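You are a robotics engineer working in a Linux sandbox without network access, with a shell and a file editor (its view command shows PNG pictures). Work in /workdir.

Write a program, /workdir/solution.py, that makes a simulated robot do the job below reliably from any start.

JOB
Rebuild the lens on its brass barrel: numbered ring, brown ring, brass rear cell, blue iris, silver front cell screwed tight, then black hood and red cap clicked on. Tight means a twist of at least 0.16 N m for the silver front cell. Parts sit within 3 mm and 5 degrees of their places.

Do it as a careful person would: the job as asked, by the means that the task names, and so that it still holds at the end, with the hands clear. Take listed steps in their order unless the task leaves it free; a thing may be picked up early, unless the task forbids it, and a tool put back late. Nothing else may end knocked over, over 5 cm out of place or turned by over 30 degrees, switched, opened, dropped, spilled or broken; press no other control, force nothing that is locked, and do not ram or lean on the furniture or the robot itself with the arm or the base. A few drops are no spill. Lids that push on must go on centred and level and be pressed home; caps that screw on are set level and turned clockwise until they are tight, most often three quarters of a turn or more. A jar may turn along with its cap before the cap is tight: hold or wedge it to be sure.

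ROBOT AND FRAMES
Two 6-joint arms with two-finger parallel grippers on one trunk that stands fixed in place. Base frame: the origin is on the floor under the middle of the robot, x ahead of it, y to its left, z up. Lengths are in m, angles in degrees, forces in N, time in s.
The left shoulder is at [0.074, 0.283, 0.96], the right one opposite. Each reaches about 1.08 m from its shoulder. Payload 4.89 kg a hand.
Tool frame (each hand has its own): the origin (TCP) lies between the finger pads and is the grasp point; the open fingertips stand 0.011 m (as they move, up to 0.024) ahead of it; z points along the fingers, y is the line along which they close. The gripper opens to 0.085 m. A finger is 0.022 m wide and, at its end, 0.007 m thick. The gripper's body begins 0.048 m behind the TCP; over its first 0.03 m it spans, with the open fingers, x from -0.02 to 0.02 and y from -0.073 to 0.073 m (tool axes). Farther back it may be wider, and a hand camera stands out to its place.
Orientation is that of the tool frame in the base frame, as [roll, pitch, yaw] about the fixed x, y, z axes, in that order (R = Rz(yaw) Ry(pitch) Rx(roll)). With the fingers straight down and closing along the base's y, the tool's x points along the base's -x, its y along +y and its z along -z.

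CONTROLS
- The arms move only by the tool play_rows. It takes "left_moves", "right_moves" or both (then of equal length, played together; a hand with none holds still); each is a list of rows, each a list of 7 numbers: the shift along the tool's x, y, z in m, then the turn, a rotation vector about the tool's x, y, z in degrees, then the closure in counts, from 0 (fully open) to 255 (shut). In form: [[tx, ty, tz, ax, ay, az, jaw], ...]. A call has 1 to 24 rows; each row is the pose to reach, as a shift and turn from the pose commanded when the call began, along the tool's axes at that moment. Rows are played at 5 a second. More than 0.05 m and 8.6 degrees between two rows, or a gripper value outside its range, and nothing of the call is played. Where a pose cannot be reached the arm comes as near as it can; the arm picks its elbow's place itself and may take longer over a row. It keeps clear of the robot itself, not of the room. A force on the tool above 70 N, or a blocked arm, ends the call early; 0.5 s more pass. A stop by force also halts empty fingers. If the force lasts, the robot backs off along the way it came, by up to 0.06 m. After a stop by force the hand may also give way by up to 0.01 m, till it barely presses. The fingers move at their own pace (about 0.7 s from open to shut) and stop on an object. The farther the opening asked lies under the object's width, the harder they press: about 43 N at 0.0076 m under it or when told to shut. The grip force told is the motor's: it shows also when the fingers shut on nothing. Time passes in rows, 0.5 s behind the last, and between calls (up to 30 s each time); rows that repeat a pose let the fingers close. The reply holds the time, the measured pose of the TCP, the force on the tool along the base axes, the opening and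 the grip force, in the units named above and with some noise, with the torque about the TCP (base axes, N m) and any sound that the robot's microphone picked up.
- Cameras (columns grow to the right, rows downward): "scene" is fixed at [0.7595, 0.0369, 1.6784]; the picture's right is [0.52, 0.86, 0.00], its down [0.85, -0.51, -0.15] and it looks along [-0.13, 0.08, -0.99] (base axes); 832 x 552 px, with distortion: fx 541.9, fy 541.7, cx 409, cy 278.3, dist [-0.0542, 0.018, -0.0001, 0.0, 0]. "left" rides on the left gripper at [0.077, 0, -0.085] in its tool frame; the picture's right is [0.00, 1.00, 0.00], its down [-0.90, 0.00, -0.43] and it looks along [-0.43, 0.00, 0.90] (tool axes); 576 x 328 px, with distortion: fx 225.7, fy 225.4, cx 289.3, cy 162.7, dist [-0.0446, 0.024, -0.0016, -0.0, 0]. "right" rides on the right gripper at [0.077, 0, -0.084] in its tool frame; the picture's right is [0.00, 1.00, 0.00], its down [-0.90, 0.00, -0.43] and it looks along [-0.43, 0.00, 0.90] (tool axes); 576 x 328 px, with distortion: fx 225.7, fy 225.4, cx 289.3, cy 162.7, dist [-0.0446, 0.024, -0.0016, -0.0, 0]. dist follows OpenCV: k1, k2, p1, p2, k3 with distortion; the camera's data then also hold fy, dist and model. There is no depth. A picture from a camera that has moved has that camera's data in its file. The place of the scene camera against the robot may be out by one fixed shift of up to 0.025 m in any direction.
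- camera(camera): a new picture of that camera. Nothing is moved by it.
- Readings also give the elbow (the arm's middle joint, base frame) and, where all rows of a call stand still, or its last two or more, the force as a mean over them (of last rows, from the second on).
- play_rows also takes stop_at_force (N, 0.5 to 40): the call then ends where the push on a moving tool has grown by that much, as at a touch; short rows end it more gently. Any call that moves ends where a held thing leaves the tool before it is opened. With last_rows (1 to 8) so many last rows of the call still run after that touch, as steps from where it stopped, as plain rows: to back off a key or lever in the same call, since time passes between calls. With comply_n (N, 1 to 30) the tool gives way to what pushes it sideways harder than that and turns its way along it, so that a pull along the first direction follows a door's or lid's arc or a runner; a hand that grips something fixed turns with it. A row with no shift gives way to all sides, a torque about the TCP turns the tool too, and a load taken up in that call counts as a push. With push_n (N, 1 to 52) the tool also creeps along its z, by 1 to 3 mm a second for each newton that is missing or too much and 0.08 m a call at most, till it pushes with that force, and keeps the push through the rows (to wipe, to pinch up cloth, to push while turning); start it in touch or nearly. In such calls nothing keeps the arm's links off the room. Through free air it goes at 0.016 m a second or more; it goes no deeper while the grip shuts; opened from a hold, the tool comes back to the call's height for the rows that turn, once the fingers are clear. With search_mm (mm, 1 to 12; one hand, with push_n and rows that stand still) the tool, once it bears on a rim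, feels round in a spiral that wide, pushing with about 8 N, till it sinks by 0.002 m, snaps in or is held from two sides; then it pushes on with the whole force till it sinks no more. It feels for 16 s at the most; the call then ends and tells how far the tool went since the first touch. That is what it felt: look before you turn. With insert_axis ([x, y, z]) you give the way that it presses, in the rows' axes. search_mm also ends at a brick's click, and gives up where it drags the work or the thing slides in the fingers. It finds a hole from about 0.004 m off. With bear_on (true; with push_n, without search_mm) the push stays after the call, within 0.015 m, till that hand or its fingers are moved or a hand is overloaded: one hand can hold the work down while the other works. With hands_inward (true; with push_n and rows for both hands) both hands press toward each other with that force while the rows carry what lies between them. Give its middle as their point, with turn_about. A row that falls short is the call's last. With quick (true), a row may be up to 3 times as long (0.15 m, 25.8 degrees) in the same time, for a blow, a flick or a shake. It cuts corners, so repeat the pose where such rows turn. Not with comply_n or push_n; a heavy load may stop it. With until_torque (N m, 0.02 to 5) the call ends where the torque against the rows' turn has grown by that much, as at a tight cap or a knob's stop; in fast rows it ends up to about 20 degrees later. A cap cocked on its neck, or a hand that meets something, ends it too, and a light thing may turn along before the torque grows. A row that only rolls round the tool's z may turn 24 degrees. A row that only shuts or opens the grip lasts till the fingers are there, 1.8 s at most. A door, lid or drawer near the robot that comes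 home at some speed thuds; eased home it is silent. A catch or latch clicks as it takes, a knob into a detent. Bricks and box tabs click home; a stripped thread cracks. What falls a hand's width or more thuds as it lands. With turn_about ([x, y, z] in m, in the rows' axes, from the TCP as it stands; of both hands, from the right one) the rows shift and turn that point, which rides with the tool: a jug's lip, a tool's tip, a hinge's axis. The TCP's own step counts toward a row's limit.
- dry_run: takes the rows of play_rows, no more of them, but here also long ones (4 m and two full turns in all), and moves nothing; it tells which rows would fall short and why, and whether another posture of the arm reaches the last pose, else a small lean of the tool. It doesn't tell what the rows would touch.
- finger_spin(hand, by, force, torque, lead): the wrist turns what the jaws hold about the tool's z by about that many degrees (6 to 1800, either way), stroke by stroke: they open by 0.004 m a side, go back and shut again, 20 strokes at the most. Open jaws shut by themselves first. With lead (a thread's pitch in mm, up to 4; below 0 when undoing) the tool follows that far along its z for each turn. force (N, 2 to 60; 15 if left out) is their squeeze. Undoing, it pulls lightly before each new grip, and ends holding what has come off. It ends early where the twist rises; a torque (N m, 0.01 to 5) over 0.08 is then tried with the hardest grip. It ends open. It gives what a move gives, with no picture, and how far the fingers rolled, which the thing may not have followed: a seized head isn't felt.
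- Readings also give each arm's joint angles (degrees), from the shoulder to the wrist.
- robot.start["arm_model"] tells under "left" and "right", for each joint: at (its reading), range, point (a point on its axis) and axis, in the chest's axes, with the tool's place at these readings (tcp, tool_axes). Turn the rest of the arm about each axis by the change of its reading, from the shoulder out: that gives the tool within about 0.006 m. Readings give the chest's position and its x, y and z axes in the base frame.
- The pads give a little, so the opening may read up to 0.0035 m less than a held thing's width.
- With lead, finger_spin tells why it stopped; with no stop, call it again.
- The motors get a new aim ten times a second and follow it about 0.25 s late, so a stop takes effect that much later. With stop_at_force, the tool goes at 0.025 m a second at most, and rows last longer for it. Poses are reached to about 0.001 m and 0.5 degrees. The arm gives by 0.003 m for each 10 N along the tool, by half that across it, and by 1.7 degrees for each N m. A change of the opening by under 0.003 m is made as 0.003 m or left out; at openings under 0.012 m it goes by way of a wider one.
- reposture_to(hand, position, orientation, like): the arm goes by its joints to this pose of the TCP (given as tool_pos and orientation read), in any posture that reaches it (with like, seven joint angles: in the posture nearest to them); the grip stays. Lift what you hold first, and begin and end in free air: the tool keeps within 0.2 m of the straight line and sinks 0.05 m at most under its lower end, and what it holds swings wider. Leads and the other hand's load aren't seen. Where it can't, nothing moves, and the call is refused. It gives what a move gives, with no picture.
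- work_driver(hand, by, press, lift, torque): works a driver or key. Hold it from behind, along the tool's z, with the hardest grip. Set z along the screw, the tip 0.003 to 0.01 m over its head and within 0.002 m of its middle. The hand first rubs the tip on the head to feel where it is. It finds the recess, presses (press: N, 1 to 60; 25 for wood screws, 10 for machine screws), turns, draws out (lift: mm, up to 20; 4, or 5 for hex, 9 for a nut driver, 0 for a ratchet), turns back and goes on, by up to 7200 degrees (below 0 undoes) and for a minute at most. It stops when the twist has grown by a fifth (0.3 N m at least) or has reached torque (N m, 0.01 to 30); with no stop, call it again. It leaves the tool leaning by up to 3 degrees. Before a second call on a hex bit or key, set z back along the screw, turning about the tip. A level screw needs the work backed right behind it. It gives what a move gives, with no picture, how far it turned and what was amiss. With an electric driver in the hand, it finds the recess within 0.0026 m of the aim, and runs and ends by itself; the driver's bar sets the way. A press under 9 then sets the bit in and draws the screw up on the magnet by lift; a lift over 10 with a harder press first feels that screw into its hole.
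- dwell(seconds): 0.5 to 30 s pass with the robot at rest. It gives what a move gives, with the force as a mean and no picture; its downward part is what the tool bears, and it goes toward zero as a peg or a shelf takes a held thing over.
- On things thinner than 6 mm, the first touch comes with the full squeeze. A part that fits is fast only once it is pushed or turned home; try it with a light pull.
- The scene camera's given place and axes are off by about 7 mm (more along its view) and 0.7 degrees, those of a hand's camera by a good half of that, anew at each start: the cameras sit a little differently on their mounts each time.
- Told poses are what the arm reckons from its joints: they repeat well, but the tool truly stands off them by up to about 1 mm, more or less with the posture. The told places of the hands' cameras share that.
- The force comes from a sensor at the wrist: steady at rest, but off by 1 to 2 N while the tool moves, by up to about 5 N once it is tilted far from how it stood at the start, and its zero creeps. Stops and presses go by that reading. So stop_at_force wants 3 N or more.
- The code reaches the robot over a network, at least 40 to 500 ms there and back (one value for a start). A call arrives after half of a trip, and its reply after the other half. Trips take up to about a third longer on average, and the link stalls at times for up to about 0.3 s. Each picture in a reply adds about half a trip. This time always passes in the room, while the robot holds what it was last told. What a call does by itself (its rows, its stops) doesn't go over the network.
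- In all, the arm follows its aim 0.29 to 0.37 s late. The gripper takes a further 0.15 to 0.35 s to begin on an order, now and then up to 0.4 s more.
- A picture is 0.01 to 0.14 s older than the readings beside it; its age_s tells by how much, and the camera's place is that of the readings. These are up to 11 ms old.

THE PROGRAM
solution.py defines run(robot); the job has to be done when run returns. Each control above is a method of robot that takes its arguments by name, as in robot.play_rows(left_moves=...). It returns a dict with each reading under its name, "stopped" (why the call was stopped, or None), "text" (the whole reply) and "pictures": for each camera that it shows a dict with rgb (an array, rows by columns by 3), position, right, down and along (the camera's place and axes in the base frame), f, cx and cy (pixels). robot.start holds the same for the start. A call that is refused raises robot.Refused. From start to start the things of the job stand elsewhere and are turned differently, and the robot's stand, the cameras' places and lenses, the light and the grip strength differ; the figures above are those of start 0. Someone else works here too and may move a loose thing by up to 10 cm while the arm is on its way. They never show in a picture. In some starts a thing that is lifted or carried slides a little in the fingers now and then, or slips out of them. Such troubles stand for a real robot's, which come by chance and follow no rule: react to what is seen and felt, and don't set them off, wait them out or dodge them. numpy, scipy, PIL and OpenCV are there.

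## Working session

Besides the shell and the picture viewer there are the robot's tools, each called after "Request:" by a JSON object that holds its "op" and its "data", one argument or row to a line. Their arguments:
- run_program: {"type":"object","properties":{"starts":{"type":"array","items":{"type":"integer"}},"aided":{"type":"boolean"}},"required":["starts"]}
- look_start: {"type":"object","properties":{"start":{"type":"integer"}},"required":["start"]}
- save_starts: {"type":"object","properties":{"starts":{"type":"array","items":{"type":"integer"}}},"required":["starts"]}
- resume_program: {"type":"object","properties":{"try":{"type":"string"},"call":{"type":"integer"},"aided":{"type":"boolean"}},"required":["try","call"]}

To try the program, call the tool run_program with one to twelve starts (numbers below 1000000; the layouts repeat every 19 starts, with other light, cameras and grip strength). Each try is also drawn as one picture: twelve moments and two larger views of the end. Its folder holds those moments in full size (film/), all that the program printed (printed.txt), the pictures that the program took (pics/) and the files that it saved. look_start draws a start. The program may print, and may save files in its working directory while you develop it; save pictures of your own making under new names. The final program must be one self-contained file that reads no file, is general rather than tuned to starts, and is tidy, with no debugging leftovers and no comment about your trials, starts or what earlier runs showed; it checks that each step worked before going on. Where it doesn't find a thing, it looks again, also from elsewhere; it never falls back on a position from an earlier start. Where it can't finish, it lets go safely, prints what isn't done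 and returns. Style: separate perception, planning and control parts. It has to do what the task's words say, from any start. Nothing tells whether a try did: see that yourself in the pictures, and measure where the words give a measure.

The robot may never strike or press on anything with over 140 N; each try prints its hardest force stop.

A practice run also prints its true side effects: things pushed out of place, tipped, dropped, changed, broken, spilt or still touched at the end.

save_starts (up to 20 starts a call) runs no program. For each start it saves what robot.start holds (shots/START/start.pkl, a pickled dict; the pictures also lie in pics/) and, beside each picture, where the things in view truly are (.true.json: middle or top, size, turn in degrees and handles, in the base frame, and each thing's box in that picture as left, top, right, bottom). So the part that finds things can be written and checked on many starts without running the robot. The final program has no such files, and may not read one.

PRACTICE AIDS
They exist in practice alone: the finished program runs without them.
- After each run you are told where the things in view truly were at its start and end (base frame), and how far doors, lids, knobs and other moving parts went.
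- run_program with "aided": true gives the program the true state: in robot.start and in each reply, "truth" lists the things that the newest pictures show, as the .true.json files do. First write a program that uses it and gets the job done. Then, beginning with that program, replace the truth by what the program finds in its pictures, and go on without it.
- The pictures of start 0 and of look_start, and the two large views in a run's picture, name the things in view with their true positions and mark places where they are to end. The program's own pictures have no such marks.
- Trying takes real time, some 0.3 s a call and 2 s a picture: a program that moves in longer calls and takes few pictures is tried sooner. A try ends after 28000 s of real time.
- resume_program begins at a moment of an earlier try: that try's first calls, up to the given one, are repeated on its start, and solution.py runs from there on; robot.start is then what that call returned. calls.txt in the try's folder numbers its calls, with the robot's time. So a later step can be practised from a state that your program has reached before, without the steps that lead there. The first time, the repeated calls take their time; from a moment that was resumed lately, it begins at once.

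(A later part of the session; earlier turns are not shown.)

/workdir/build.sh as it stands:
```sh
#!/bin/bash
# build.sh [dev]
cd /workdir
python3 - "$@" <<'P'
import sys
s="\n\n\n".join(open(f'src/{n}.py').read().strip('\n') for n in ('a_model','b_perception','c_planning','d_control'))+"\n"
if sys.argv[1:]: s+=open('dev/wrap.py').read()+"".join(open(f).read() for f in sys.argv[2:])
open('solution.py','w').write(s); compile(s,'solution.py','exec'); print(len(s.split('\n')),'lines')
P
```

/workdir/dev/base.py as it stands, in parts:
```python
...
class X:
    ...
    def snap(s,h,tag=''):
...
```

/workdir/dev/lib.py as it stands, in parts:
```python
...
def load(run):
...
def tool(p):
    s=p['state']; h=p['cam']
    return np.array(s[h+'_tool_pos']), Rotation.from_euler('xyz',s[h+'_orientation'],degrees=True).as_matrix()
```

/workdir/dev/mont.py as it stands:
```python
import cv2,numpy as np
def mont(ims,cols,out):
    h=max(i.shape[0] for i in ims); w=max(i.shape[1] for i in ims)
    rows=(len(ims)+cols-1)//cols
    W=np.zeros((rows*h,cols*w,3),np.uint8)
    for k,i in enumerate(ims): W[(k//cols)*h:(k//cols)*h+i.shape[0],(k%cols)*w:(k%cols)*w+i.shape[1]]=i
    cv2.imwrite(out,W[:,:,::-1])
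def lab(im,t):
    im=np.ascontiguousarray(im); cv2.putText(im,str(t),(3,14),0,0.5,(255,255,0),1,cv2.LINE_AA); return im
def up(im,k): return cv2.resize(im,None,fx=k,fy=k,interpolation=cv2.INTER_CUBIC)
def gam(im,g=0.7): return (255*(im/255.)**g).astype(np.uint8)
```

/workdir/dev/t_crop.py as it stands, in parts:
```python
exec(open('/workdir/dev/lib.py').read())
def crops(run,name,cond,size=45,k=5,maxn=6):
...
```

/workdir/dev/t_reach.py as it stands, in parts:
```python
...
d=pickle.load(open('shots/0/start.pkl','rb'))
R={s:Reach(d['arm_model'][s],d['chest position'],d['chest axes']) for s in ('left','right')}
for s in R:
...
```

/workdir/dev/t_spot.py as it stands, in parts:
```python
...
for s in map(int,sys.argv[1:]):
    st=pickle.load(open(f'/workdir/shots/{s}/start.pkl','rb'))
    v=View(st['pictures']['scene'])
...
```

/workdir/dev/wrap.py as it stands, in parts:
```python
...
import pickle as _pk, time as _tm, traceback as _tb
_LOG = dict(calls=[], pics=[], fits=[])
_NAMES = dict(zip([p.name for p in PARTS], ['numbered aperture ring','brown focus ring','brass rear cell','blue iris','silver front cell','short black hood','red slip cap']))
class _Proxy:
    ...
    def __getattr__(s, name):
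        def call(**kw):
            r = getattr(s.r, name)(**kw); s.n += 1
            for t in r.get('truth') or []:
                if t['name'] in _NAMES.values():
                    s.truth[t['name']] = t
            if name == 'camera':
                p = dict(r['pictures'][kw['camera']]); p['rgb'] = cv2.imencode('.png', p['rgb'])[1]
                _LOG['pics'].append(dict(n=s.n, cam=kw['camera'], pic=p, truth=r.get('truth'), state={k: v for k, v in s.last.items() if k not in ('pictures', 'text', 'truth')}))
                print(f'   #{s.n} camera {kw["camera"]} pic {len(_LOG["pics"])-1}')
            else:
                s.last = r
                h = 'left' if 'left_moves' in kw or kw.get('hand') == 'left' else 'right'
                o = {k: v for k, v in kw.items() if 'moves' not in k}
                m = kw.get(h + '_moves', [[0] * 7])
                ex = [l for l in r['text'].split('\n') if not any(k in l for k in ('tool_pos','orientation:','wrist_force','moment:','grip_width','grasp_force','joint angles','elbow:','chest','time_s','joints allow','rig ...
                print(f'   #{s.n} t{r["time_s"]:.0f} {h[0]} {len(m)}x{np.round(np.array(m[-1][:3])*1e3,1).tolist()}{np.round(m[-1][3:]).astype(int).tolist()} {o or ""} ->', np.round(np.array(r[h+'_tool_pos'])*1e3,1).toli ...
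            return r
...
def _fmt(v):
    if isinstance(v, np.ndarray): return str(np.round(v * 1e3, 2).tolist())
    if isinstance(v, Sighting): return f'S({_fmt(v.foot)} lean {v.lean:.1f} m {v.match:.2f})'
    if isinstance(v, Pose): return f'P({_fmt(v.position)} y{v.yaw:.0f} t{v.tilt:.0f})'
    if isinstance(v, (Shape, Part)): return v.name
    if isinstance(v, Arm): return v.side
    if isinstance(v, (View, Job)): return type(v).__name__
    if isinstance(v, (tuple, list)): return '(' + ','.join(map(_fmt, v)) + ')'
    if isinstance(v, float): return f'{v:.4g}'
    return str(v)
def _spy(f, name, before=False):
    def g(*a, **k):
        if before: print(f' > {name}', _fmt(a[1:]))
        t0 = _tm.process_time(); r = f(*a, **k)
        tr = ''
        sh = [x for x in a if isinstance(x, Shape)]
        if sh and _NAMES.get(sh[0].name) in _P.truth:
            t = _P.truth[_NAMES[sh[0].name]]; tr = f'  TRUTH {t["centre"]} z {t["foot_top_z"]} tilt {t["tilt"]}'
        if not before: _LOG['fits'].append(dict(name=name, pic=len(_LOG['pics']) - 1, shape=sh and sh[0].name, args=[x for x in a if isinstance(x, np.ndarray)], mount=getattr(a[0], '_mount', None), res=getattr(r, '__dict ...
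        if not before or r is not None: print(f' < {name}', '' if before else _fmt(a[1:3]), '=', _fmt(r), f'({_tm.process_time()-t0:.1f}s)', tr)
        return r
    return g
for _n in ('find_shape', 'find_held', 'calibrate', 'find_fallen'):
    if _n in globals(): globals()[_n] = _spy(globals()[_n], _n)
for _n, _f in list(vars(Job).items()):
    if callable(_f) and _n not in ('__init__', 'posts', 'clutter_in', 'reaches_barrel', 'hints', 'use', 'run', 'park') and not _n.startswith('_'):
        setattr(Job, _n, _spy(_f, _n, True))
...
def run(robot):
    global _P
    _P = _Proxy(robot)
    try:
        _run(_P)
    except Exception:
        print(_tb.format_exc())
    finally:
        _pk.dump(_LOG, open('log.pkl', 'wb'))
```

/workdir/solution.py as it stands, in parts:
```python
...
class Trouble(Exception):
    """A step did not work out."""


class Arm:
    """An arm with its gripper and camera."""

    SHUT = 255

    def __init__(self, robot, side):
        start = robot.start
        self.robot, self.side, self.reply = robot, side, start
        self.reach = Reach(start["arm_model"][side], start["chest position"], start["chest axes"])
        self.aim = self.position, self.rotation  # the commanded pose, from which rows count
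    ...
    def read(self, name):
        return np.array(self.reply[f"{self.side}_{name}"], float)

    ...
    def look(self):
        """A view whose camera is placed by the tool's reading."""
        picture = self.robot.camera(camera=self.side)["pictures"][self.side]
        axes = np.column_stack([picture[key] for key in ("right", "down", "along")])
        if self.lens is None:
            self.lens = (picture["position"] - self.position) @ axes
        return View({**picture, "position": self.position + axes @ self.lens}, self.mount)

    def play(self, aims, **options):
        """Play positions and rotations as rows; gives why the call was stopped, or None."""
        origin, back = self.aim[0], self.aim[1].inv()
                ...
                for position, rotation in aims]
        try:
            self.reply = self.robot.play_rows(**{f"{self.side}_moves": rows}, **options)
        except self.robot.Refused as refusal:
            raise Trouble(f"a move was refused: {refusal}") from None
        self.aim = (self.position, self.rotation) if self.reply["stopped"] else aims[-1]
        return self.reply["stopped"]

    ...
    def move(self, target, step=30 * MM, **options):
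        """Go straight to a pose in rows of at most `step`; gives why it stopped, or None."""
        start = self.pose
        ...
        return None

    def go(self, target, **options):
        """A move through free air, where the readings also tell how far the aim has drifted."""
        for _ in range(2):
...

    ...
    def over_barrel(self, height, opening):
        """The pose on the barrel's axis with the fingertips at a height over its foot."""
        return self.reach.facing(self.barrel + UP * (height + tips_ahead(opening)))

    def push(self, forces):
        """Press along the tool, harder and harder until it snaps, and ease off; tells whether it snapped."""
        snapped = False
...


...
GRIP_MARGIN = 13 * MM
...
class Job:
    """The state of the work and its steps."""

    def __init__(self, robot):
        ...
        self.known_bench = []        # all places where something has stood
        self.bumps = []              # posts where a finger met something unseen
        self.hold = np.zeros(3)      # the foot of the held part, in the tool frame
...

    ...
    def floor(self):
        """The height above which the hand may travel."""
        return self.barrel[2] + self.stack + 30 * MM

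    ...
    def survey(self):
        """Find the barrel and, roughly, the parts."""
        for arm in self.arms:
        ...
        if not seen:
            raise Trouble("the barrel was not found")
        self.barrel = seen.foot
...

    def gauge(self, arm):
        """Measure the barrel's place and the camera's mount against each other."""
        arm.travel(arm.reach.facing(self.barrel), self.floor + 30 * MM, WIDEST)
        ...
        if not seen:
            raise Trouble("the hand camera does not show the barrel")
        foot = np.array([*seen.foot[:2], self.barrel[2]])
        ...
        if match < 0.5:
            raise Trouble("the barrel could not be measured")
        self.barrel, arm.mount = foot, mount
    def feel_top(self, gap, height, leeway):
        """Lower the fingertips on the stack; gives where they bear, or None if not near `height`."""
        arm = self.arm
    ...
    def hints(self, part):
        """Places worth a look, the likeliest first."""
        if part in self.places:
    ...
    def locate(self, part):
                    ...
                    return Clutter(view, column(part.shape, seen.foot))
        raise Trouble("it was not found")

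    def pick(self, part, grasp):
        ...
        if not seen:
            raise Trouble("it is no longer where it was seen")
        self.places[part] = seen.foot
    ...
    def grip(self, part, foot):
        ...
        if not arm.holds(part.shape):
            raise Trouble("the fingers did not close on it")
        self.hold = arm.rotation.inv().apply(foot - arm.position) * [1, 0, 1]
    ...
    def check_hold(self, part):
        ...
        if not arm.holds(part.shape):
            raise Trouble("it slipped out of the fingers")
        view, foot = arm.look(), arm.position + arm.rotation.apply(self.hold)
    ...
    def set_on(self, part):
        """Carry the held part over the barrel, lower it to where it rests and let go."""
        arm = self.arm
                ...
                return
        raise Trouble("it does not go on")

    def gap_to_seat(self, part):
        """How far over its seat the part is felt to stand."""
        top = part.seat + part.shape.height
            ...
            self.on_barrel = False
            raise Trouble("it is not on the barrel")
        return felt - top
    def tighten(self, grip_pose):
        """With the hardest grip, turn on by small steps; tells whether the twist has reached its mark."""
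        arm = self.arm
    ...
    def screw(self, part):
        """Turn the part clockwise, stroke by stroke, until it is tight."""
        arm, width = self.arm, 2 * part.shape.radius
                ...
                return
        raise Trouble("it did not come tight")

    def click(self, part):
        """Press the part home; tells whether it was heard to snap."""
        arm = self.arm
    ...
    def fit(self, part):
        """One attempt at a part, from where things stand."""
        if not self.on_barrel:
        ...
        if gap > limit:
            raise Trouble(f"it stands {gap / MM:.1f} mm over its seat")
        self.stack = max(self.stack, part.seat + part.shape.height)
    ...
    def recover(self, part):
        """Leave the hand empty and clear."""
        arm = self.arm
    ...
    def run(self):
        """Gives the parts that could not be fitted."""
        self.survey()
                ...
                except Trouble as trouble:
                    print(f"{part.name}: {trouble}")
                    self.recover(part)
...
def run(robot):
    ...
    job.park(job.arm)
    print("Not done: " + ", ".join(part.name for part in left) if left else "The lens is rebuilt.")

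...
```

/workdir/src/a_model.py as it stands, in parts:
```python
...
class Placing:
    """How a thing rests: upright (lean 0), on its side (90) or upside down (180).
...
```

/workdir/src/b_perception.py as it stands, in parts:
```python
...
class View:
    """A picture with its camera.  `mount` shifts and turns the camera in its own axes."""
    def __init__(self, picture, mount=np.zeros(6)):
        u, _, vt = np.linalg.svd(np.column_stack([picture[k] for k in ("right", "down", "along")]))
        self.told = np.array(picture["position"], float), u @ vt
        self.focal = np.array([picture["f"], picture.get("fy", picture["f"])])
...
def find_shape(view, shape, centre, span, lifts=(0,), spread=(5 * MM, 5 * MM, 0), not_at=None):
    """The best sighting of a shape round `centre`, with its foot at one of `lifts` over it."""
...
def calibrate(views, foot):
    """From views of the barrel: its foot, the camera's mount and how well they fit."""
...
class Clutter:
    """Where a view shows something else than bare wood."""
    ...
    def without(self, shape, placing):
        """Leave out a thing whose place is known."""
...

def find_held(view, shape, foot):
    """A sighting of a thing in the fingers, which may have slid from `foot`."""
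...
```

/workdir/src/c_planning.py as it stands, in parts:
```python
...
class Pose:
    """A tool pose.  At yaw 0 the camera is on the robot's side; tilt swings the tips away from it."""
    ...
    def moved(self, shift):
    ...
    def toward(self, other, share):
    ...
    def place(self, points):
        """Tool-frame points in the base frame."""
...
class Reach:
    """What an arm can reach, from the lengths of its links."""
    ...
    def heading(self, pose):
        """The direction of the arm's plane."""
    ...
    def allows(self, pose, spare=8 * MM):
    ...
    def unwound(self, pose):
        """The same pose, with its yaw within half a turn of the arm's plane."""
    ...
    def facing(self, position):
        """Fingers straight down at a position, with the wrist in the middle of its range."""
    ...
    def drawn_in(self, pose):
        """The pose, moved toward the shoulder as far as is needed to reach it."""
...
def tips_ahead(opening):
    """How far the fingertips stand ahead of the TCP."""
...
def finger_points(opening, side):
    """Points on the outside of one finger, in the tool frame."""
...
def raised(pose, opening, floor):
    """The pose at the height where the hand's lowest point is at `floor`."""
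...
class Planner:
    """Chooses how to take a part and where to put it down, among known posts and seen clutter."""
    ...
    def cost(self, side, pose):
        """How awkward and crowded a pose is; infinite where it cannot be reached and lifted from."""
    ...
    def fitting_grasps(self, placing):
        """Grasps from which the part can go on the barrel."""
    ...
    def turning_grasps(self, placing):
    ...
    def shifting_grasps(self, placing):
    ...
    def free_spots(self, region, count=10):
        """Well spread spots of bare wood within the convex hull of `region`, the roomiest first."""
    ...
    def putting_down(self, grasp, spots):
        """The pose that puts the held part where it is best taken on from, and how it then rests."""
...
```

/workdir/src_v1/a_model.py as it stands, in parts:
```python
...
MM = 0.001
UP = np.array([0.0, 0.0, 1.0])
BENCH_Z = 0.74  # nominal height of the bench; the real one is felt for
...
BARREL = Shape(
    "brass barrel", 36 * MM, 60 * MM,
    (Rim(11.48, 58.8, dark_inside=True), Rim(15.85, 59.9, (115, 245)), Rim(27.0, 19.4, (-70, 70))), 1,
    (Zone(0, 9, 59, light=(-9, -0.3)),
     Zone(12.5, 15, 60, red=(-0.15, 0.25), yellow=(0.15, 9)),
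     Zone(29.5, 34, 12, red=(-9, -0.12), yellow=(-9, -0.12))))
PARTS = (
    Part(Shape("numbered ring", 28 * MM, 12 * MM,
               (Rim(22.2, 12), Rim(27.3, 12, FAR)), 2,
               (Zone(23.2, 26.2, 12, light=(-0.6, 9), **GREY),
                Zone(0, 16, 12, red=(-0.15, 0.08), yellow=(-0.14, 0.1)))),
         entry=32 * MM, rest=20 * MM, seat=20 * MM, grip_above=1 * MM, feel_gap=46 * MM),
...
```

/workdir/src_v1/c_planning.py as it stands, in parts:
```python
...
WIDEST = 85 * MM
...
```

```bash
cd /workdir && cat > src/d_control.py <<'E'
# ---------------------------------------------------------------------------
# Control: one arm
# ---------------------------------------------------------------------------

ROW_TURN = 7.2
CALL_ROWS = 24
SHUT = 255


class Trouble(Exception):
    """A step did not work out."""


def jaw_for(opening):
    return int(np.clip(round((85.6 * MM - opening) / (0.3355 * MM)), 0, SHUT))


class Arm:
    """An arm with its gripper and camera."""

    def __init__(self, robot, side):
        start = robot.start
        self.robot, self.side, self.reply = robot, side, start
        self.reach = Reach(start["arm_model"][side], start["chest position"], start["chest axes"])
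        self.aim = self.position, self.rotation  # the commanded pose, from which rows count
        self.jaw = 0
        self.lens = None          # the camera's told offset from the TCP, in its own axes
        self.mount = np.zeros(6)  # and how it truly sits
        self.barrel = None        # the barrel's foot as this arm measures it, if it reaches it

    def read(self, name):
        return np.array(self.reply[f"{self.side}_{name}"], float)

    @property
    def opening(self):
        return float(self.read("grip_width"))

    @property
    def position(self):
        return self.read("tool_pos")

    @property
    def rotation(self):
        return Rotation.from_euler("xyz", self.read("orientation"), degrees=True)

    @property
    def pose(self):
        axes = self.rotation.as_matrix()
        return self.reach.unwound(Pose(self.position, np.degrees(np.arctan2(-axes[0, 1], axes[1, 1])),
                                       -np.degrees(np.arcsin(axes[2, 0]))))

    def look(self):
        """A view whose camera is placed by the tool's reading."""
        picture = self.robot.camera(camera=self.side)["pictures"][self.side]
        axes = np.column_stack([picture[key] for key in ("right", "down", "along")])
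        if self.lens is None:
            self.lens = (picture["position"] - self.position) @ axes
        return View({**picture, "position": self.position + axes @ self.lens}, self.mount)

    def play(self, aims, **options):
        """Play positions and rotations as rows; gives why the call was stopped, or None."""
        origin, back = self.aim[0], self.aim[1].inv()
        rows = [[*back.apply(position - origin).tolist(), *(back * rotation).as_rotvec(degrees=True).tolist(), self.jaw]
                for position, rotation in aims]
        try:
            self.reply = self.robot.play_rows(**{f"{self.side}_moves": rows}, **options)
        except self.robot.Refused as refusal:
            raise Trouble(f"a move was refused: {refusal}") from None
        stopped = self.reply["stopped"]
        self.aim = (self.position, self.rotation) if stopped else aims[-1]
        if "left the tool" in str(stopped):
            raise Trouble("it slipped out of the fingers")
        return stopped

    def stay(self, rows=2, **options):
        return self.play([self.aim] * rows, **options)

    def move(self, target, step=30 * MM, **options):
        """Go straight to a pose in rows of at most `step`; gives why it stopped, or None."""
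        start = self.pose
        count = int(max(np.linalg.norm(target.position - start.position) / step,
                        (abs(target.yaw - start.yaw) + abs(target.tilt - start.tilt)) / ROW_TURN)) + 1
        poses = [self.reach.drawn_in(start.toward(target, k / count)) for k in range(1, count + 1)]
        aims = [(pose.position, Rotation.from_matrix(pose.axes)) for pose in poses + poses[-1:]]
        for rows in np.array_split(np.arange(len(aims)), -(-len(aims) // CALL_ROWS)):
            if self.play([aims[row] for row in rows], **options):
                return self.reply["stopped"]
        return None

    def go(self, target, **options):
        """A move through free air, where the readings also tell how far the aim has drifted."""
        for _ in range(2):
            stopped = self.move(target, **options)
            if stopped:
                raise Trouble(stopped)
            position, rotation = self.aim
            drift = self.position - position
            share = 1 if np.linalg.norm(drift) > 1.2 * MM else 0.3
            twist = Rotation.from_rotvec(share * (self.rotation * rotation.inv()).as_rotvec())
            self.aim = position + share * drift, twist * rotation
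            if share < 1:
                return

    def approach(self, target):
        self.go(target, step=5 * MM, stop_at_force=6)

    def meets(self, target, step=4 * MM):
        """Go gently toward a pose; tells whether something was met on the way."""
        return bool(self.move(target, step=step, stop_at_force=4))

    def touches(self, target):
        return self.meets(target, step=1.2 * MM)

    def rise(self, floor):
        above = raised(self.pose, self.opening, floor)
        if above.position[2] > self.position[2] + 2 * MM:
            self.go(above)

    def travel(self, target, floor, opening=None):
        """Go over a pose, upright on the way and no lower than `floor`; set the opening meanwhile."""
        self.rise(floor)
        if opening is not None:
            self.jaw = jaw_for(opening)
        over = raised(target, opening or self.opening, floor)
        for pose in (self.pose, over):
            if abs(pose.tilt) > 10:
                self.go(replace(pose, tilt=0))
        self.go(over)

    def open_to(self, opening):
        self.jaw = jaw_for(opening)
        self.stay()

    def holds(self, shape):
        return self.jaw == SHUT and abs(self.opening - 2 * shape.radius) < 4 * MM

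    def over_barrel(self, height, opening):
        """The pose on the barrel's axis with the fingertips at a height over its foot."""
        return self.reach.facing(self.barrel + UP * (height + tips_ahead(opening)))

    def push(self, forces):
        """Press along the tool, harder and harder until it snaps, and ease off; tells whether it snapped."""
        snapped = False
        for force in forces:
            stopped = self.stay(8, push_n=force)
            snapped = "snap" in str(self.reply.get("heard"))
            if snapped or stopped:
                break
        self.stay(8, push_n=2)
        self.aim = self.position, self.aim[1]
        return snapped


# ---------------------------------------------------------------------------
# Control: the job
# ---------------------------------------------------------------------------

BENCH_MIDDLE = np.array([0.75, 0.0, BENCH_Z])
TIGHT = 0.27  # N m, well over what the job asks
TRIES = 7


class Job:
    """The state of the work and its steps."""

    def __init__(self, robot):
        self.robot = robot
        self.arms = {side: Arm(robot, side) for side in ("left", "right")}
        self.arm = None              # the one at work; the other is parked
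        self.barrel = BENCH_MIDDLE
        self.stack = BARREL.height   # height of the barrel with what is on it
        self.scene_error = np.zeros(3)
        self.clutter = None          # what the scene camera last showed, but for the parts
        self.places = {}             # how the parts on the bench were last seen
        self.known_bench = []        # all spots where something has stood
        self.bumps = []              # posts where the hand met something unseen
        self.grasp = None            # how the part in work is held
        self.on_barrel = False       # whether it is thought to be there

    @property
    def floor(self):
        """The height above which the hand may travel."""
        return self.barrel[2] + self.stack + 30 * MM

    # -- getting ready ------------------------------------------------------

    def park(self, arm):
        arm.travel(arm.pose, self.floor + 30 * MM) if False else arm.rise(self.floor + 30 * MM)
        arm.go(arm.reach.facing(arm.reach.base + [0.45, 0, 0.12]), step=40 * MM)

    def use(self, arm):
        if self.arm not in (None, arm):
            self.park(self.arm)
        self.arm = arm
        return arm

    def scene_view(self):
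        if self.arm:
            self.park(self.arm)
        view = View(self.robot.camera(camera="scene")["pictures"]["scene"])
        view.position = view.position - self.scene_error
        return view

    def survey(self):
        """Find the barrel and, roughly, the parts."""
        for arm in self.arms.values():
            self.park(arm)
        view = self.scene_view()
        seen = find_shape(view, BARREL, BENCH_MIDDLE, 0.5)
        if not seen:
            raise Trouble("the barrel was not found")
        self.barrel = seen.foot
        for arm in sorted(self.arms.values(), key=lambda arm: arm.reach.spare(arm.reach.facing(self.barrel))):
            self.gauge(self.use(arm))
        self.scene_error = (seen.foot - self.barrel) * [1, 1, 0]
        view.position = view.position - self.scene_error
        self.clutter = Clutter(view)
        self.known_bench.append(self.barrel)
        for part in PARTS:
            seen = find_shape(view, part.shape, self.barrel, 0.45, not_at=self.barrel)
            if seen:
                self.note(part, Placing(seen.foot))

    def gauge(self, arm):
        """Measure the barrel's place and the camera's mount against each other."""
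        arm.travel(arm.reach.facing(self.barrel), self.floor + 30 * MM, WIDEST)
        seen = find_shape(arm.look(), BARREL, self.barrel, 80 * MM, spread=(5 * MM,) * 3)
        if not seen:
            raise Trouble("the hand camera does not show the barrel")
        foot = np.array([*seen.foot[:2], self.barrel[2]])
        views = []
        for height, side, turn in ((90, 50, 100), (15, 0, 100), (15, 0, -100), (90, -50, -100), (90, 0, 0), (15, 0, 0)):
            pose = arm.reach.facing(foot + UP * (self.stack + height * MM + tips_ahead(WIDEST))).turned(turn)
            arm.go(pose.moved(pose.axes[:, 1] * side * MM))
            views.append(arm.look())
        foot, mount, match = calibrate(views, foot)
        if match > 0.5 and arm.reach.allows(arm.reach.facing(foot + UP * 0.15), spare=12 * MM):
            arm.barrel = foot
            top = self.feel_top(22 * MM, BARREL.height, 15 * MM)
            foot, mount, match = calibrate(views, foot + UP * (top - BARREL.height))
            arm.barrel = foot
        if match < 0.5:
            raise Trouble("the barrel could not be measured")
        self.barrel, arm.mount = foot, mount

    def feel_top(self, gap, height, leeway):
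        """Lower the fingertips on the stack; gives where they bear, or None if not near `height`."""
        arm = self.arm
        arm.travel(arm.over_barrel(height, gap), arm.barrel[2] + max(height, self.stack) + leeway, gap)
        if arm.meets(arm.over_barrel(height + 4 * MM, gap), 2.5 * MM) or arm.touches(arm.over_barrel(height - leeway, gap)):
            return arm.position[2] - tips_ahead(arm.opening) - arm.barrel[2]
        return None

    # -- finding a part -----------------------------------------------------

    def note(self, part, placing):
        self.places[part] = placing
        self.known_bench.append(placing.spot)
        self.clutter.without(part.shape, placing)

    def hints(self, part):
        """Places worth a look, the likeliest first."""
        if part in self.places:
            yield self.places[part].spot
        seen = find_shape(self.scene_view(), part.shape, self.barrel, 0.45, not_at=self.barrel)
        if seen:
            yield seen.foot

    def look_at(self, part, hint, extra):
        def unfitness(arm):
            spare = arm.reach.spare(arm.reach.facing(hint + UP * 70 * MM))
            return spare < 8 * MM or arm.barrel is None, spare < 8 * MM or arm is not self.arm, -spare

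        arm = self.use(min(self.arms.values(), key=unfitness))
        arm.travel(arm.reach.facing(hint), self.floor + extra, WIDEST)
        view = arm.look()
        seen = find_shape(view, part.shape, np.array([*hint[:2], self.barrel[2]]), 0.14, not_at=self.barrel)
        return seen and Placing(seen.foot), view

    def locate(self, part):
        """Note how the part rests; gives what else is seen around it."""
        for hint in self.hints(part):
            for extra in (20 * MM, 150 * MM):
                seen, view = self.look_at(part, hint, extra)
                if seen and np.linalg.norm(seen.spot - hint) > 30 * MM:
                    seen, view = self.look_at(part, seen.spot, 20 * MM)
                if seen:
                    self.note(part, seen)
                    return Clutter(view).without(part.shape, seen)
        raise Trouble("it was not found")

    def look_again(self, part):
        seen = find_shape(self.arm.look(), part.shape, self.places[part].spot, 10 * MM)
        return seen and Placing(seen.foot)

    # -- taking a part and putting it down ----------------------------------

    def planner(self, part, clutter):
        x, y, z = self.barrel
        others = [(*placing.spot[:2], other.shape.radius, z + other.shape.height)
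                  for other, placing in self.places.items() if other is not part]
        posts = np.array([(x, y, 28 * MM, z + self.stack), (x, y, 38 * MM, z + 12 * MM), *others, *self.bumps])
        return Planner(part, {side: arm.reach for side, arm in self.arms.items()},
                       [side for side, arm in self.arms.items() if arm.barrel is not None], posts, clutter, z)

    def ranked(self, grasps):
        return sorted(grasps, key=lambda grasp: grasp.cost + (grasp.side != self.arm.side))

    def pick(self, part, grasp):
        """Grip the part on the bench, after a last look from close by."""
        arm, planned = self.use(self.arms[grasp.side]), self.places[part]
        arm.travel(grasp.pose, self.floor, 2 * part.shape.radius + GRIP_MARGIN)
        hover = UP * (35 + max(grasp.pose.tilt, 0)) * MM
        arm.approach(grasp.pose.moved(hover))
        seen = self.look_again(part)
        if not seen:
            raise Trouble("it is no longer where it was seen")
        self.places[part] = seen
        pose = grasp.pose.moved(seen.spot - planned.spot)
        if np.linalg.norm(seen.spot - planned.spot) > 2 * MM:
            arm.approach(pose.moved(hover))
        if arm.meets(pose, 3 * MM):
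            tips = [arm.pose.place(finger_points(arm.opening, side))[:6].mean(0) for side in (1, -1)]
            self.bumps += [(x, y, 5 * MM, z) for x, y, z in tips]
            raise Trouble("a finger met something")
        arm.open_to(0)
        if not arm.holds(part.shape):
            raise Trouble("the fingers did not close on it")
        hold = arm.rotation.inv().apply(seen.middle(part.shape) - arm.position) * [1, 0, 1]
        self.grasp = replace(grasp, hold=hold)

    def put_down(self, part, pose, placing):
        """Carry the held part to a place on the bench and let go."""
        arm = self.arm
        arm.travel(pose, self.floor)
        if arm.meets(pose.moved(UP * 12 * MM)):
            self.bumps.append((*placing.spot[:2], part.shape.radius, arm.position[2]))
            raise Trouble("something is in the way of putting it down")
        arm.touches(pose.moved(UP * -8 * MM))
        arm.open_to(2 * part.shape.radius + GRIP_MARGIN)
        self.note(part, placing)

    def rearrange(self, part):
        """Turn the part a quarter turn toward upright, or shift it to where it is easier to take."""
        planner = self.planner(part, self.clutter)
        placing = self.places[part]
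        spots = planner.free_spots(np.array(self.known_bench))
        for grasp in self.ranked(planner.turning_grasps(placing) + planner.shifting_grasps(placing))[:12]:
            goal = planner.putting_down(grasp, spots)
            if goal:
                self.pick(part, grasp)
                return self.put_down(part, *goal)
        raise Trouble("there is no way to take it and put it down")

    def take(self, part):
        """End with the part upright in the fingers of an arm that reaches the barrel."""
        for _ in range(6):
            clutter = self.locate(part)
            grasps = self.ranked(self.planner(part, clutter).fitting_grasps(self.places[part]))
            if grasps:
                return self.pick(part, grasps[0])
            self.rearrange(part)
        raise Trouble("it could not be brought upright within reach")

    # -- fitting a part -----------------------------------------------------

    def held_foot(self, part):
        return self.arm.position + self.arm.rotation.apply(self.grasp.hold) - UP * part.shape.height / 2

    def check_hold(self, part):
        """See whether the part has slid along the fingers, and allow for that."""
        arm = self.arm
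        if not arm.holds(part.shape):
            raise Trouble("it slipped out of the fingers")
        shift = find_slide(arm.look(), part.shape, self.held_foot(part))
        self.grasp = replace(self.grasp, hold=self.grasp.hold + arm.rotation.inv().apply(shift) * [1, 0, 1])

    def set_on(self, part):
        """Carry the held part over the barrel, lower it to where it rests and let go."""
        arm = self.arm
        upright = arm.reach.facing(arm.barrel)

        def with_foot_at(height):
            return upright.moved(UP * (height + part.shape.height / 2) - upright.axes @ self.grasp.hold)

        def is_over(height):
            return self.held_foot(part)[2] > arm.barrel[2] + height

        for width in (3, 3, 6):
            arm.travel(upright, self.floor)
            self.check_hold(part)
            if not arm.meets(with_foot_at(self.stack + 8 * MM)):
                arm.touches(with_foot_at(part.rest - 4 * MM))
            if is_over(part.rest + 2.5 * MM):
                arm.stay(4, push_n=8, search_mm=width)
            if is_over(part.rest + 2.5 * MM):
                self.check_hold(part)
            if not is_over((part.rest + part.entry) / 2):
                arm.open_to(2 * part.shape.radius + GRIP_MARGIN)
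                self.places.pop(part, None)
                self.on_barrel = True
                return
        raise Trouble("it does not go on")

    def gap_to_seat(self, part):
        """How far over its seat the part is felt to stand."""
        top = part.seat + part.shape.height
        felt = self.feel_top(part.feel_gap, top, 8 * MM)
        if felt is None or felt < top - 2 * MM:
            self.on_barrel = False
            raise Trouble("it is not on the barrel")
        return felt - top

    def tighten(self, grip_pose):
        """With the hardest grip, turn on by small steps; tells whether the twist has reached its mark."""
        arm = self.arm
        arm.open_to(arm.opening + GRIP_MARGIN)
        arm.go(grip_pose)
        idle = arm.read("moment")[2]
        arm.open_to(0)
        for turned in np.arange(1.5, 46, 1.5):
            arm.move(grip_pose.turned(-turned))
            if arm.read("moment")[2] - idle >= TIGHT:
                return True
        return False

    def screw(self, part):
        """Turn the part clockwise, stroke by stroke, until it is tight."""
        arm, width = self.arm, 2 * part.shape.radius
        middle = arm.over_barrel(part.rest + 5 * MM, width)
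        arm.open_to(width + GRIP_MARGIN)
        arm.approach(replace(middle, yaw=arm.pose.yaw))
        for _ in range(10):
            arm.go(middle.turned(155))
            idle = arm.read("moment")[2]
            arm.open_to(width - 4.5 * MM)
            stiff = arm.move(middle.turned(-155), push_n=4, until_torque=0.1) or arm.read("moment")[2] - idle > 0.12
            tight = stiff and self.tighten(middle)
            arm.open_to(width + GRIP_MARGIN)
            if tight:
                return
        raise Trouble("it did not come tight")

    def click(self, part):
        """Press the part home; tells whether it was heard to snap."""
        arm = self.arm
        height, gap = part.ledge
        pose = arm.over_barrel(part.rest + height + 1.5 * MM, gap)
        arm.travel(pose, arm.barrel[2] + part.rest + part.shape.height + 8 * MM, gap + GRIP_MARGIN if gap else 0)
        arm.approach(pose)
        arm.open_to(0)
        snapped = arm.push((20, 30, 40, 52))
        if gap:
            arm.open_to(gap + GRIP_MARGIN)
        return snapped

    def fit(self, part):
        """One attempt at a part, from where things stand."""
        if not self.on_barrel:
            self.take(part)
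            self.set_on(part)
        limit = 1.5 * MM
        if part.fixing == "screw":
            self.screw(part)
        if part.fixing == "click" and not self.click(part):
            limit = 0.5 * MM
        gap = self.gap_to_seat(part)
        if gap > limit:
            raise Trouble(f"it stands {gap / MM:.1f} mm over its seat")
        self.stack = max(self.stack, part.seat + part.shape.height)
        self.on_barrel, self.bumps = False, []

    def recover(self, part):
        """Leave the hand empty and clear."""
        arm = self.arm
        arm.open_to(min(WIDEST, max(arm.opening, 2 * part.shape.radius + GRIP_MARGIN)))
        arm.rise(self.floor)

    def run(self):
        """Gives the parts that could not be fitted."""
        self.survey()
        for index, part in enumerate(PARTS):
            for _ in range(4):
                try:
                    self.fit(part)
                    break
                except Trouble as trouble:
                    print(f"{part.name}: {trouble}")
                    self.recover(part)
            else:
                return PARTS[index:]
        return ()


def run(robot):
    job = Job(robot)
    left = job.run()
    job.park(job.arm)
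    print("Not done: " + ", ".join(part.name for part in left) if left else "The lens is rebuilt.")
E
python3 - <<'E'
p='/workdir/src/b_perception.py'; s=open(p).read()
i=s.index('def find_held')
s=s[:i]+'''def find_slide(view, shape, foot):
    """How far a thing in the upright fingers has slid from `foot`.

    One view tells little along its ray, so the slide is taken to be upright unless it clearly is not.
    """
    seen = find_shape(view, shape, foot, 10 * MM, lifts=np.arange(-12, 9, 2) * MM, spread=(3 * MM,) * 3)
    if not seen:
        return np.zeros(3)
    shift = seen.foot - foot
    ray = seen.foot + UP * shape.height - view.position
    along_ray = shift[:2] @ ray[:2] / (ray[:2] @ ray[:2])
    if abs(along_ray) * np.linalg.norm(ray) < 0.07 * np.linalg.norm(ray) * (15 * MM / shape.radius) ** 0.7:
        shift = UP * (shift[2] - along_ray * ray[2])
    return shift if np.linalg.norm(shift) > 1.5 * MM else np.zeros(3)
'''
open(p,'w').write(s)
p='/workdir/dev/wrap.py'; s=open(p).read()
s=s.replace("_LOG = dict(","_F = None\n_print = print\ndef print(*a):\n    _F.write(' '.join(map(str, a)) + '\\n')\n    if not str(a[0]).startswith(' '): _print(*a)\n_LOG = dict(")
s=s.replace("    global _P\n","    global _P, _F\n    _F = open('log.txt', 'w')\n").replace("        _pk.dump(_LOG","        _F.close(); _pk.dump(_LOG")
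s=s.replace("    if isinstance(v, Pose)","    if isinstance(v, Placing): return f'L({_fmt(v.spot)} l{v.lean:.0f} y{v.yaw:.0f})'\n    if isinstance(v, Grasp): return f'G({v.side} {_fmt(v.pose)} hold {_fmt(v.hold)} l{v.lean} end {v.end_tilt} c{v.cost:.1f})'\n    if isinstance(v, Pose)")
s=s.replace("(View, Job)","(View, Job, Clutter)").replace("'find_held', 'calibrate', 'find_fallen'","'find_slide', 'calibrate', 'find_part', 'find_lying'")
s=s.replace("'posts', 'clutter_in', 'reaches_barrel',","'planner', 'ranked', 'held_foot',")
s=s.replace("res=getattr(r, '__dict__', None)","res=getattr(r, '__dict__', r if isinstance(r, np.ndarray) else None)")
s=s.replace("_LOG['pics'].append(dict(n=s.n,","_LOG['pics'].append(dict(n=s.n, note=_NOTE[0],").replace("_F = None\n","_F = None\n_NOTE = [None]\n")
open(p,'w').write(s)
E
cat > dev/exp_turn.py <<'E'

# experiment: turn parts over, dead-reckoned, and photograph them
_again = Job.look_again
def _run(robot):
    job = Job(robot); job.survey()
    for part in PARTS:
      try:
        job.locate(part)
        job.places[part] = replace(job.places[part], lean=180)
        Job.look_again = lambda self, part: (self.arm.look(), self.places[part])[1]
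        for _ in range(5):
            before = job.places[part].lean
            job.rearrange(part); pl = job.places[part]; arm = job.arm
            if abs(pl.lean) == abs(before): continue
            _NOTE[0] = dict(part=part.name, spot=pl.spot, lean=180 - abs(pl.lean) if not pl.lean else -pl.lean, yaw=pl.yaw, mount=arm.mount, side=arm.side)
            for turn, extra, back in ((0, 20, 0), (100, 20, 0), (-100, 60, 0.06), (None, 0, 0.02)):
                pose = arm.reach.facing(pl.spot)
                if turn is None:
                    pose = min((arm.reach.unwound(replace(pose, yaw=pl.yaw + k)) for k in (0, 180)), key=lambda p: abs(p.yaw - pose.yaw))
                else: pose = pose.turned(turn)
                arm.travel(pose.moved(pose.axes[:, 0] * back), job.floor + extra * MM, WIDEST); arm.look()
            job.scene_view(); _NOTE[0] = None
            if pl.lean == 0: break
      except Trouble as t:
        print(part.name, t); job.recover(part); job.places.pop(part, None)
    job.park(job.arm)
E
./build.sh dev dev/exp_turn.py
cat > dev/t_plan.py <<'E'
exec(open('/workdir/dev/lib.py').read())
for s in map(int,sys.argv[1:]):
    st=pickle.load(open(f'/workdir/shots/{s}/start.pkl','rb'))
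    v=View(st['pictures']['scene'])
    b=find_shape(v,BARREL,np.array([0.75,0,0.74]),0.5).foot
    places={p:find_shape(v,p.shape,b,0.45,not_at=b) for p in PARTS}
    places={p:Placing(q.foot) for p,q in places.items() if q}
    cl=Clutter(v)
    for p,q in places.items(): cl.without(p.shape,q)
    reaches={k:Reach(st['arm_model'][k],st['chest position'],st['chest axes']) for k in ('left','right')}
    fitters=[k for k,r in reaches.items() if r.allows(r.facing(b+UP*.15),0.012)]
    for part in (PARTS[0],PARTS[2]):
        posts=np.array([(b[0],b[1],0.028,b[2]+0.06),(b[0],b[1],0.038,b[2]+0.012)]+[(*f.spot[:2],p.shape.radius,b[2]+p.shape.height) for p,f in places.items() if p is not part])
        P=Planner(part,reaches,fitters,posts,cl,b[2]); t0=time.time()
        spots=P.free_spots(np.array([b]+[q.spot for q in places.values()]))
        pl=replace(places[part],lean=180)
        print(s,part.name,len(spots),'spots',round(time.time()-t0,1))
        for _ in range(5):
            t0=time.time()
            if P.fitting_grasps(pl): break
            for g in sorted(P.turning_grasps(pl)+P.shifting_grasps(pl),key=lambda g:g.cost)[:12]:
                goal=P.putting_down(g,spots)
                if goal: break
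            else: print('   none'); break
            pl=goal[1]; r=reaches[g.side]
            print('   ',g.side,'pick yaw %.0f(%.0f) tilt %d cost %.1f hold'%(g.pose.yaw,g.pose.yaw-r.heading(g.pose),g.pose.tilt,g.cost),g.hold*1e3,'-> put',pl.spot*1e3,'yaw %.0f(%.0f) tilt %d cost %.1f lean %d'%(goal[0].yaw,goal[0].yaw-r.heading(goal[0]),goal[0].tilt,P.cost(g.side,goal[0]),pl.lean),'%.1fs'%(time.time()-t0))
E
python3 dev/t_plan.py 0 4 9
```

```text
1274 lines
0 numbered ring 10 spots 0.0
    right pick yaw 60(42) tilt 40 cost 0.5 hold [ 8.    0.   16.91] -> put [649.61 126.31 740.  ] yaw -60(-78) tilt -50 cost 0.7 lean 90 2.7s
    left pick yaw -60(-51) tilt 20 cost 0.3 hold [ 0.    0.   12.16] -> put [659.61 156.31 740.  ] yaw -90(-63) tilt -50 cost 0.6 lean 0 0.4s
0 brass rear cell 10 spots 0.0
    right pick yaw 75(67) tilt 40 cost 0.7 hold [ 0.    0.   23.46] -> put [669.61 176.31 740.  ] yaw -90(-112) tilt -50 cost 0.8 lean 90 1.8s
    left pick yaw -90(-88) tilt 20 cost 0.4 hold [-2.    0.   19.21] -> put [669.61 176.31 740.  ] yaw -105(-78) tilt -50 cost 0.7 lean 0 0.4s
4 numbered ring 10 spots 0.0
    right pick yaw 30(3) tilt 40 cost 0.4 hold [ 8.    0.   16.91] -> put [739.96 153.55 740.  ] yaw -105(-125) tilt -50 cost 0.8 lean 90 1.5s
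    left pick yaw -105(-101) tilt 20 cost 0.4 hold [ 0.    0.   12.16] -> put [739.96 153.55 740.  ] yaw -150(-127) tilt -50 cost 0.8 lean 0 0.3s
4 brass rear cell 10 spots 0.0
    right pick yaw 60(59) tilt 40 cost 0.6 hold [ 0.    0.   23.46] -> put [919.96 -26.45 740.  ] yaw -90(-94) tilt -50 cost 0.8 lean 90 0.8s
    left pick yaw 90(102) tilt -30 cost 0.5 hold [ 0.    0.   19.96] -> put [739.96 173.55 740.  ] yaw 15(31) tilt 40 cost 0.5 lean 0 0.2s
9 numbered ring 10 spots 0.0
    left pick yaw -15(18) tilt 40 cost 0.5 hold [ 8.    0.   16.91] -> put [507.63  40.01 740.  ] yaw -75(-36) tilt -50 cost 0.6 lean 90 3.1s
    left pick yaw -75(-55) tilt 20 cost 0.3 hold [ 0.    0.   12.16] -> put [507.63  40.01 740.  ] yaw -45(-13) tilt -50 cost 0.5 lean 0 0.5s
9 brass rear cell 10 spots 0.0
    left pick yaw -90(-72) tilt 40 cost 0.9 hold [ 0.    0.   23.46] -> put [537.63  80.01 740.  ] yaw 45(51) tilt -50 cost 1.8 lean 90 2.1s
    right pick yaw 45(11) tilt 20 cost 0.2 hold [-2.    0.   19.21] -> put [557.63  50.01 740.  ] yaw 180(136) tilt -50 cost 1.0 lean 0 0.5s
```

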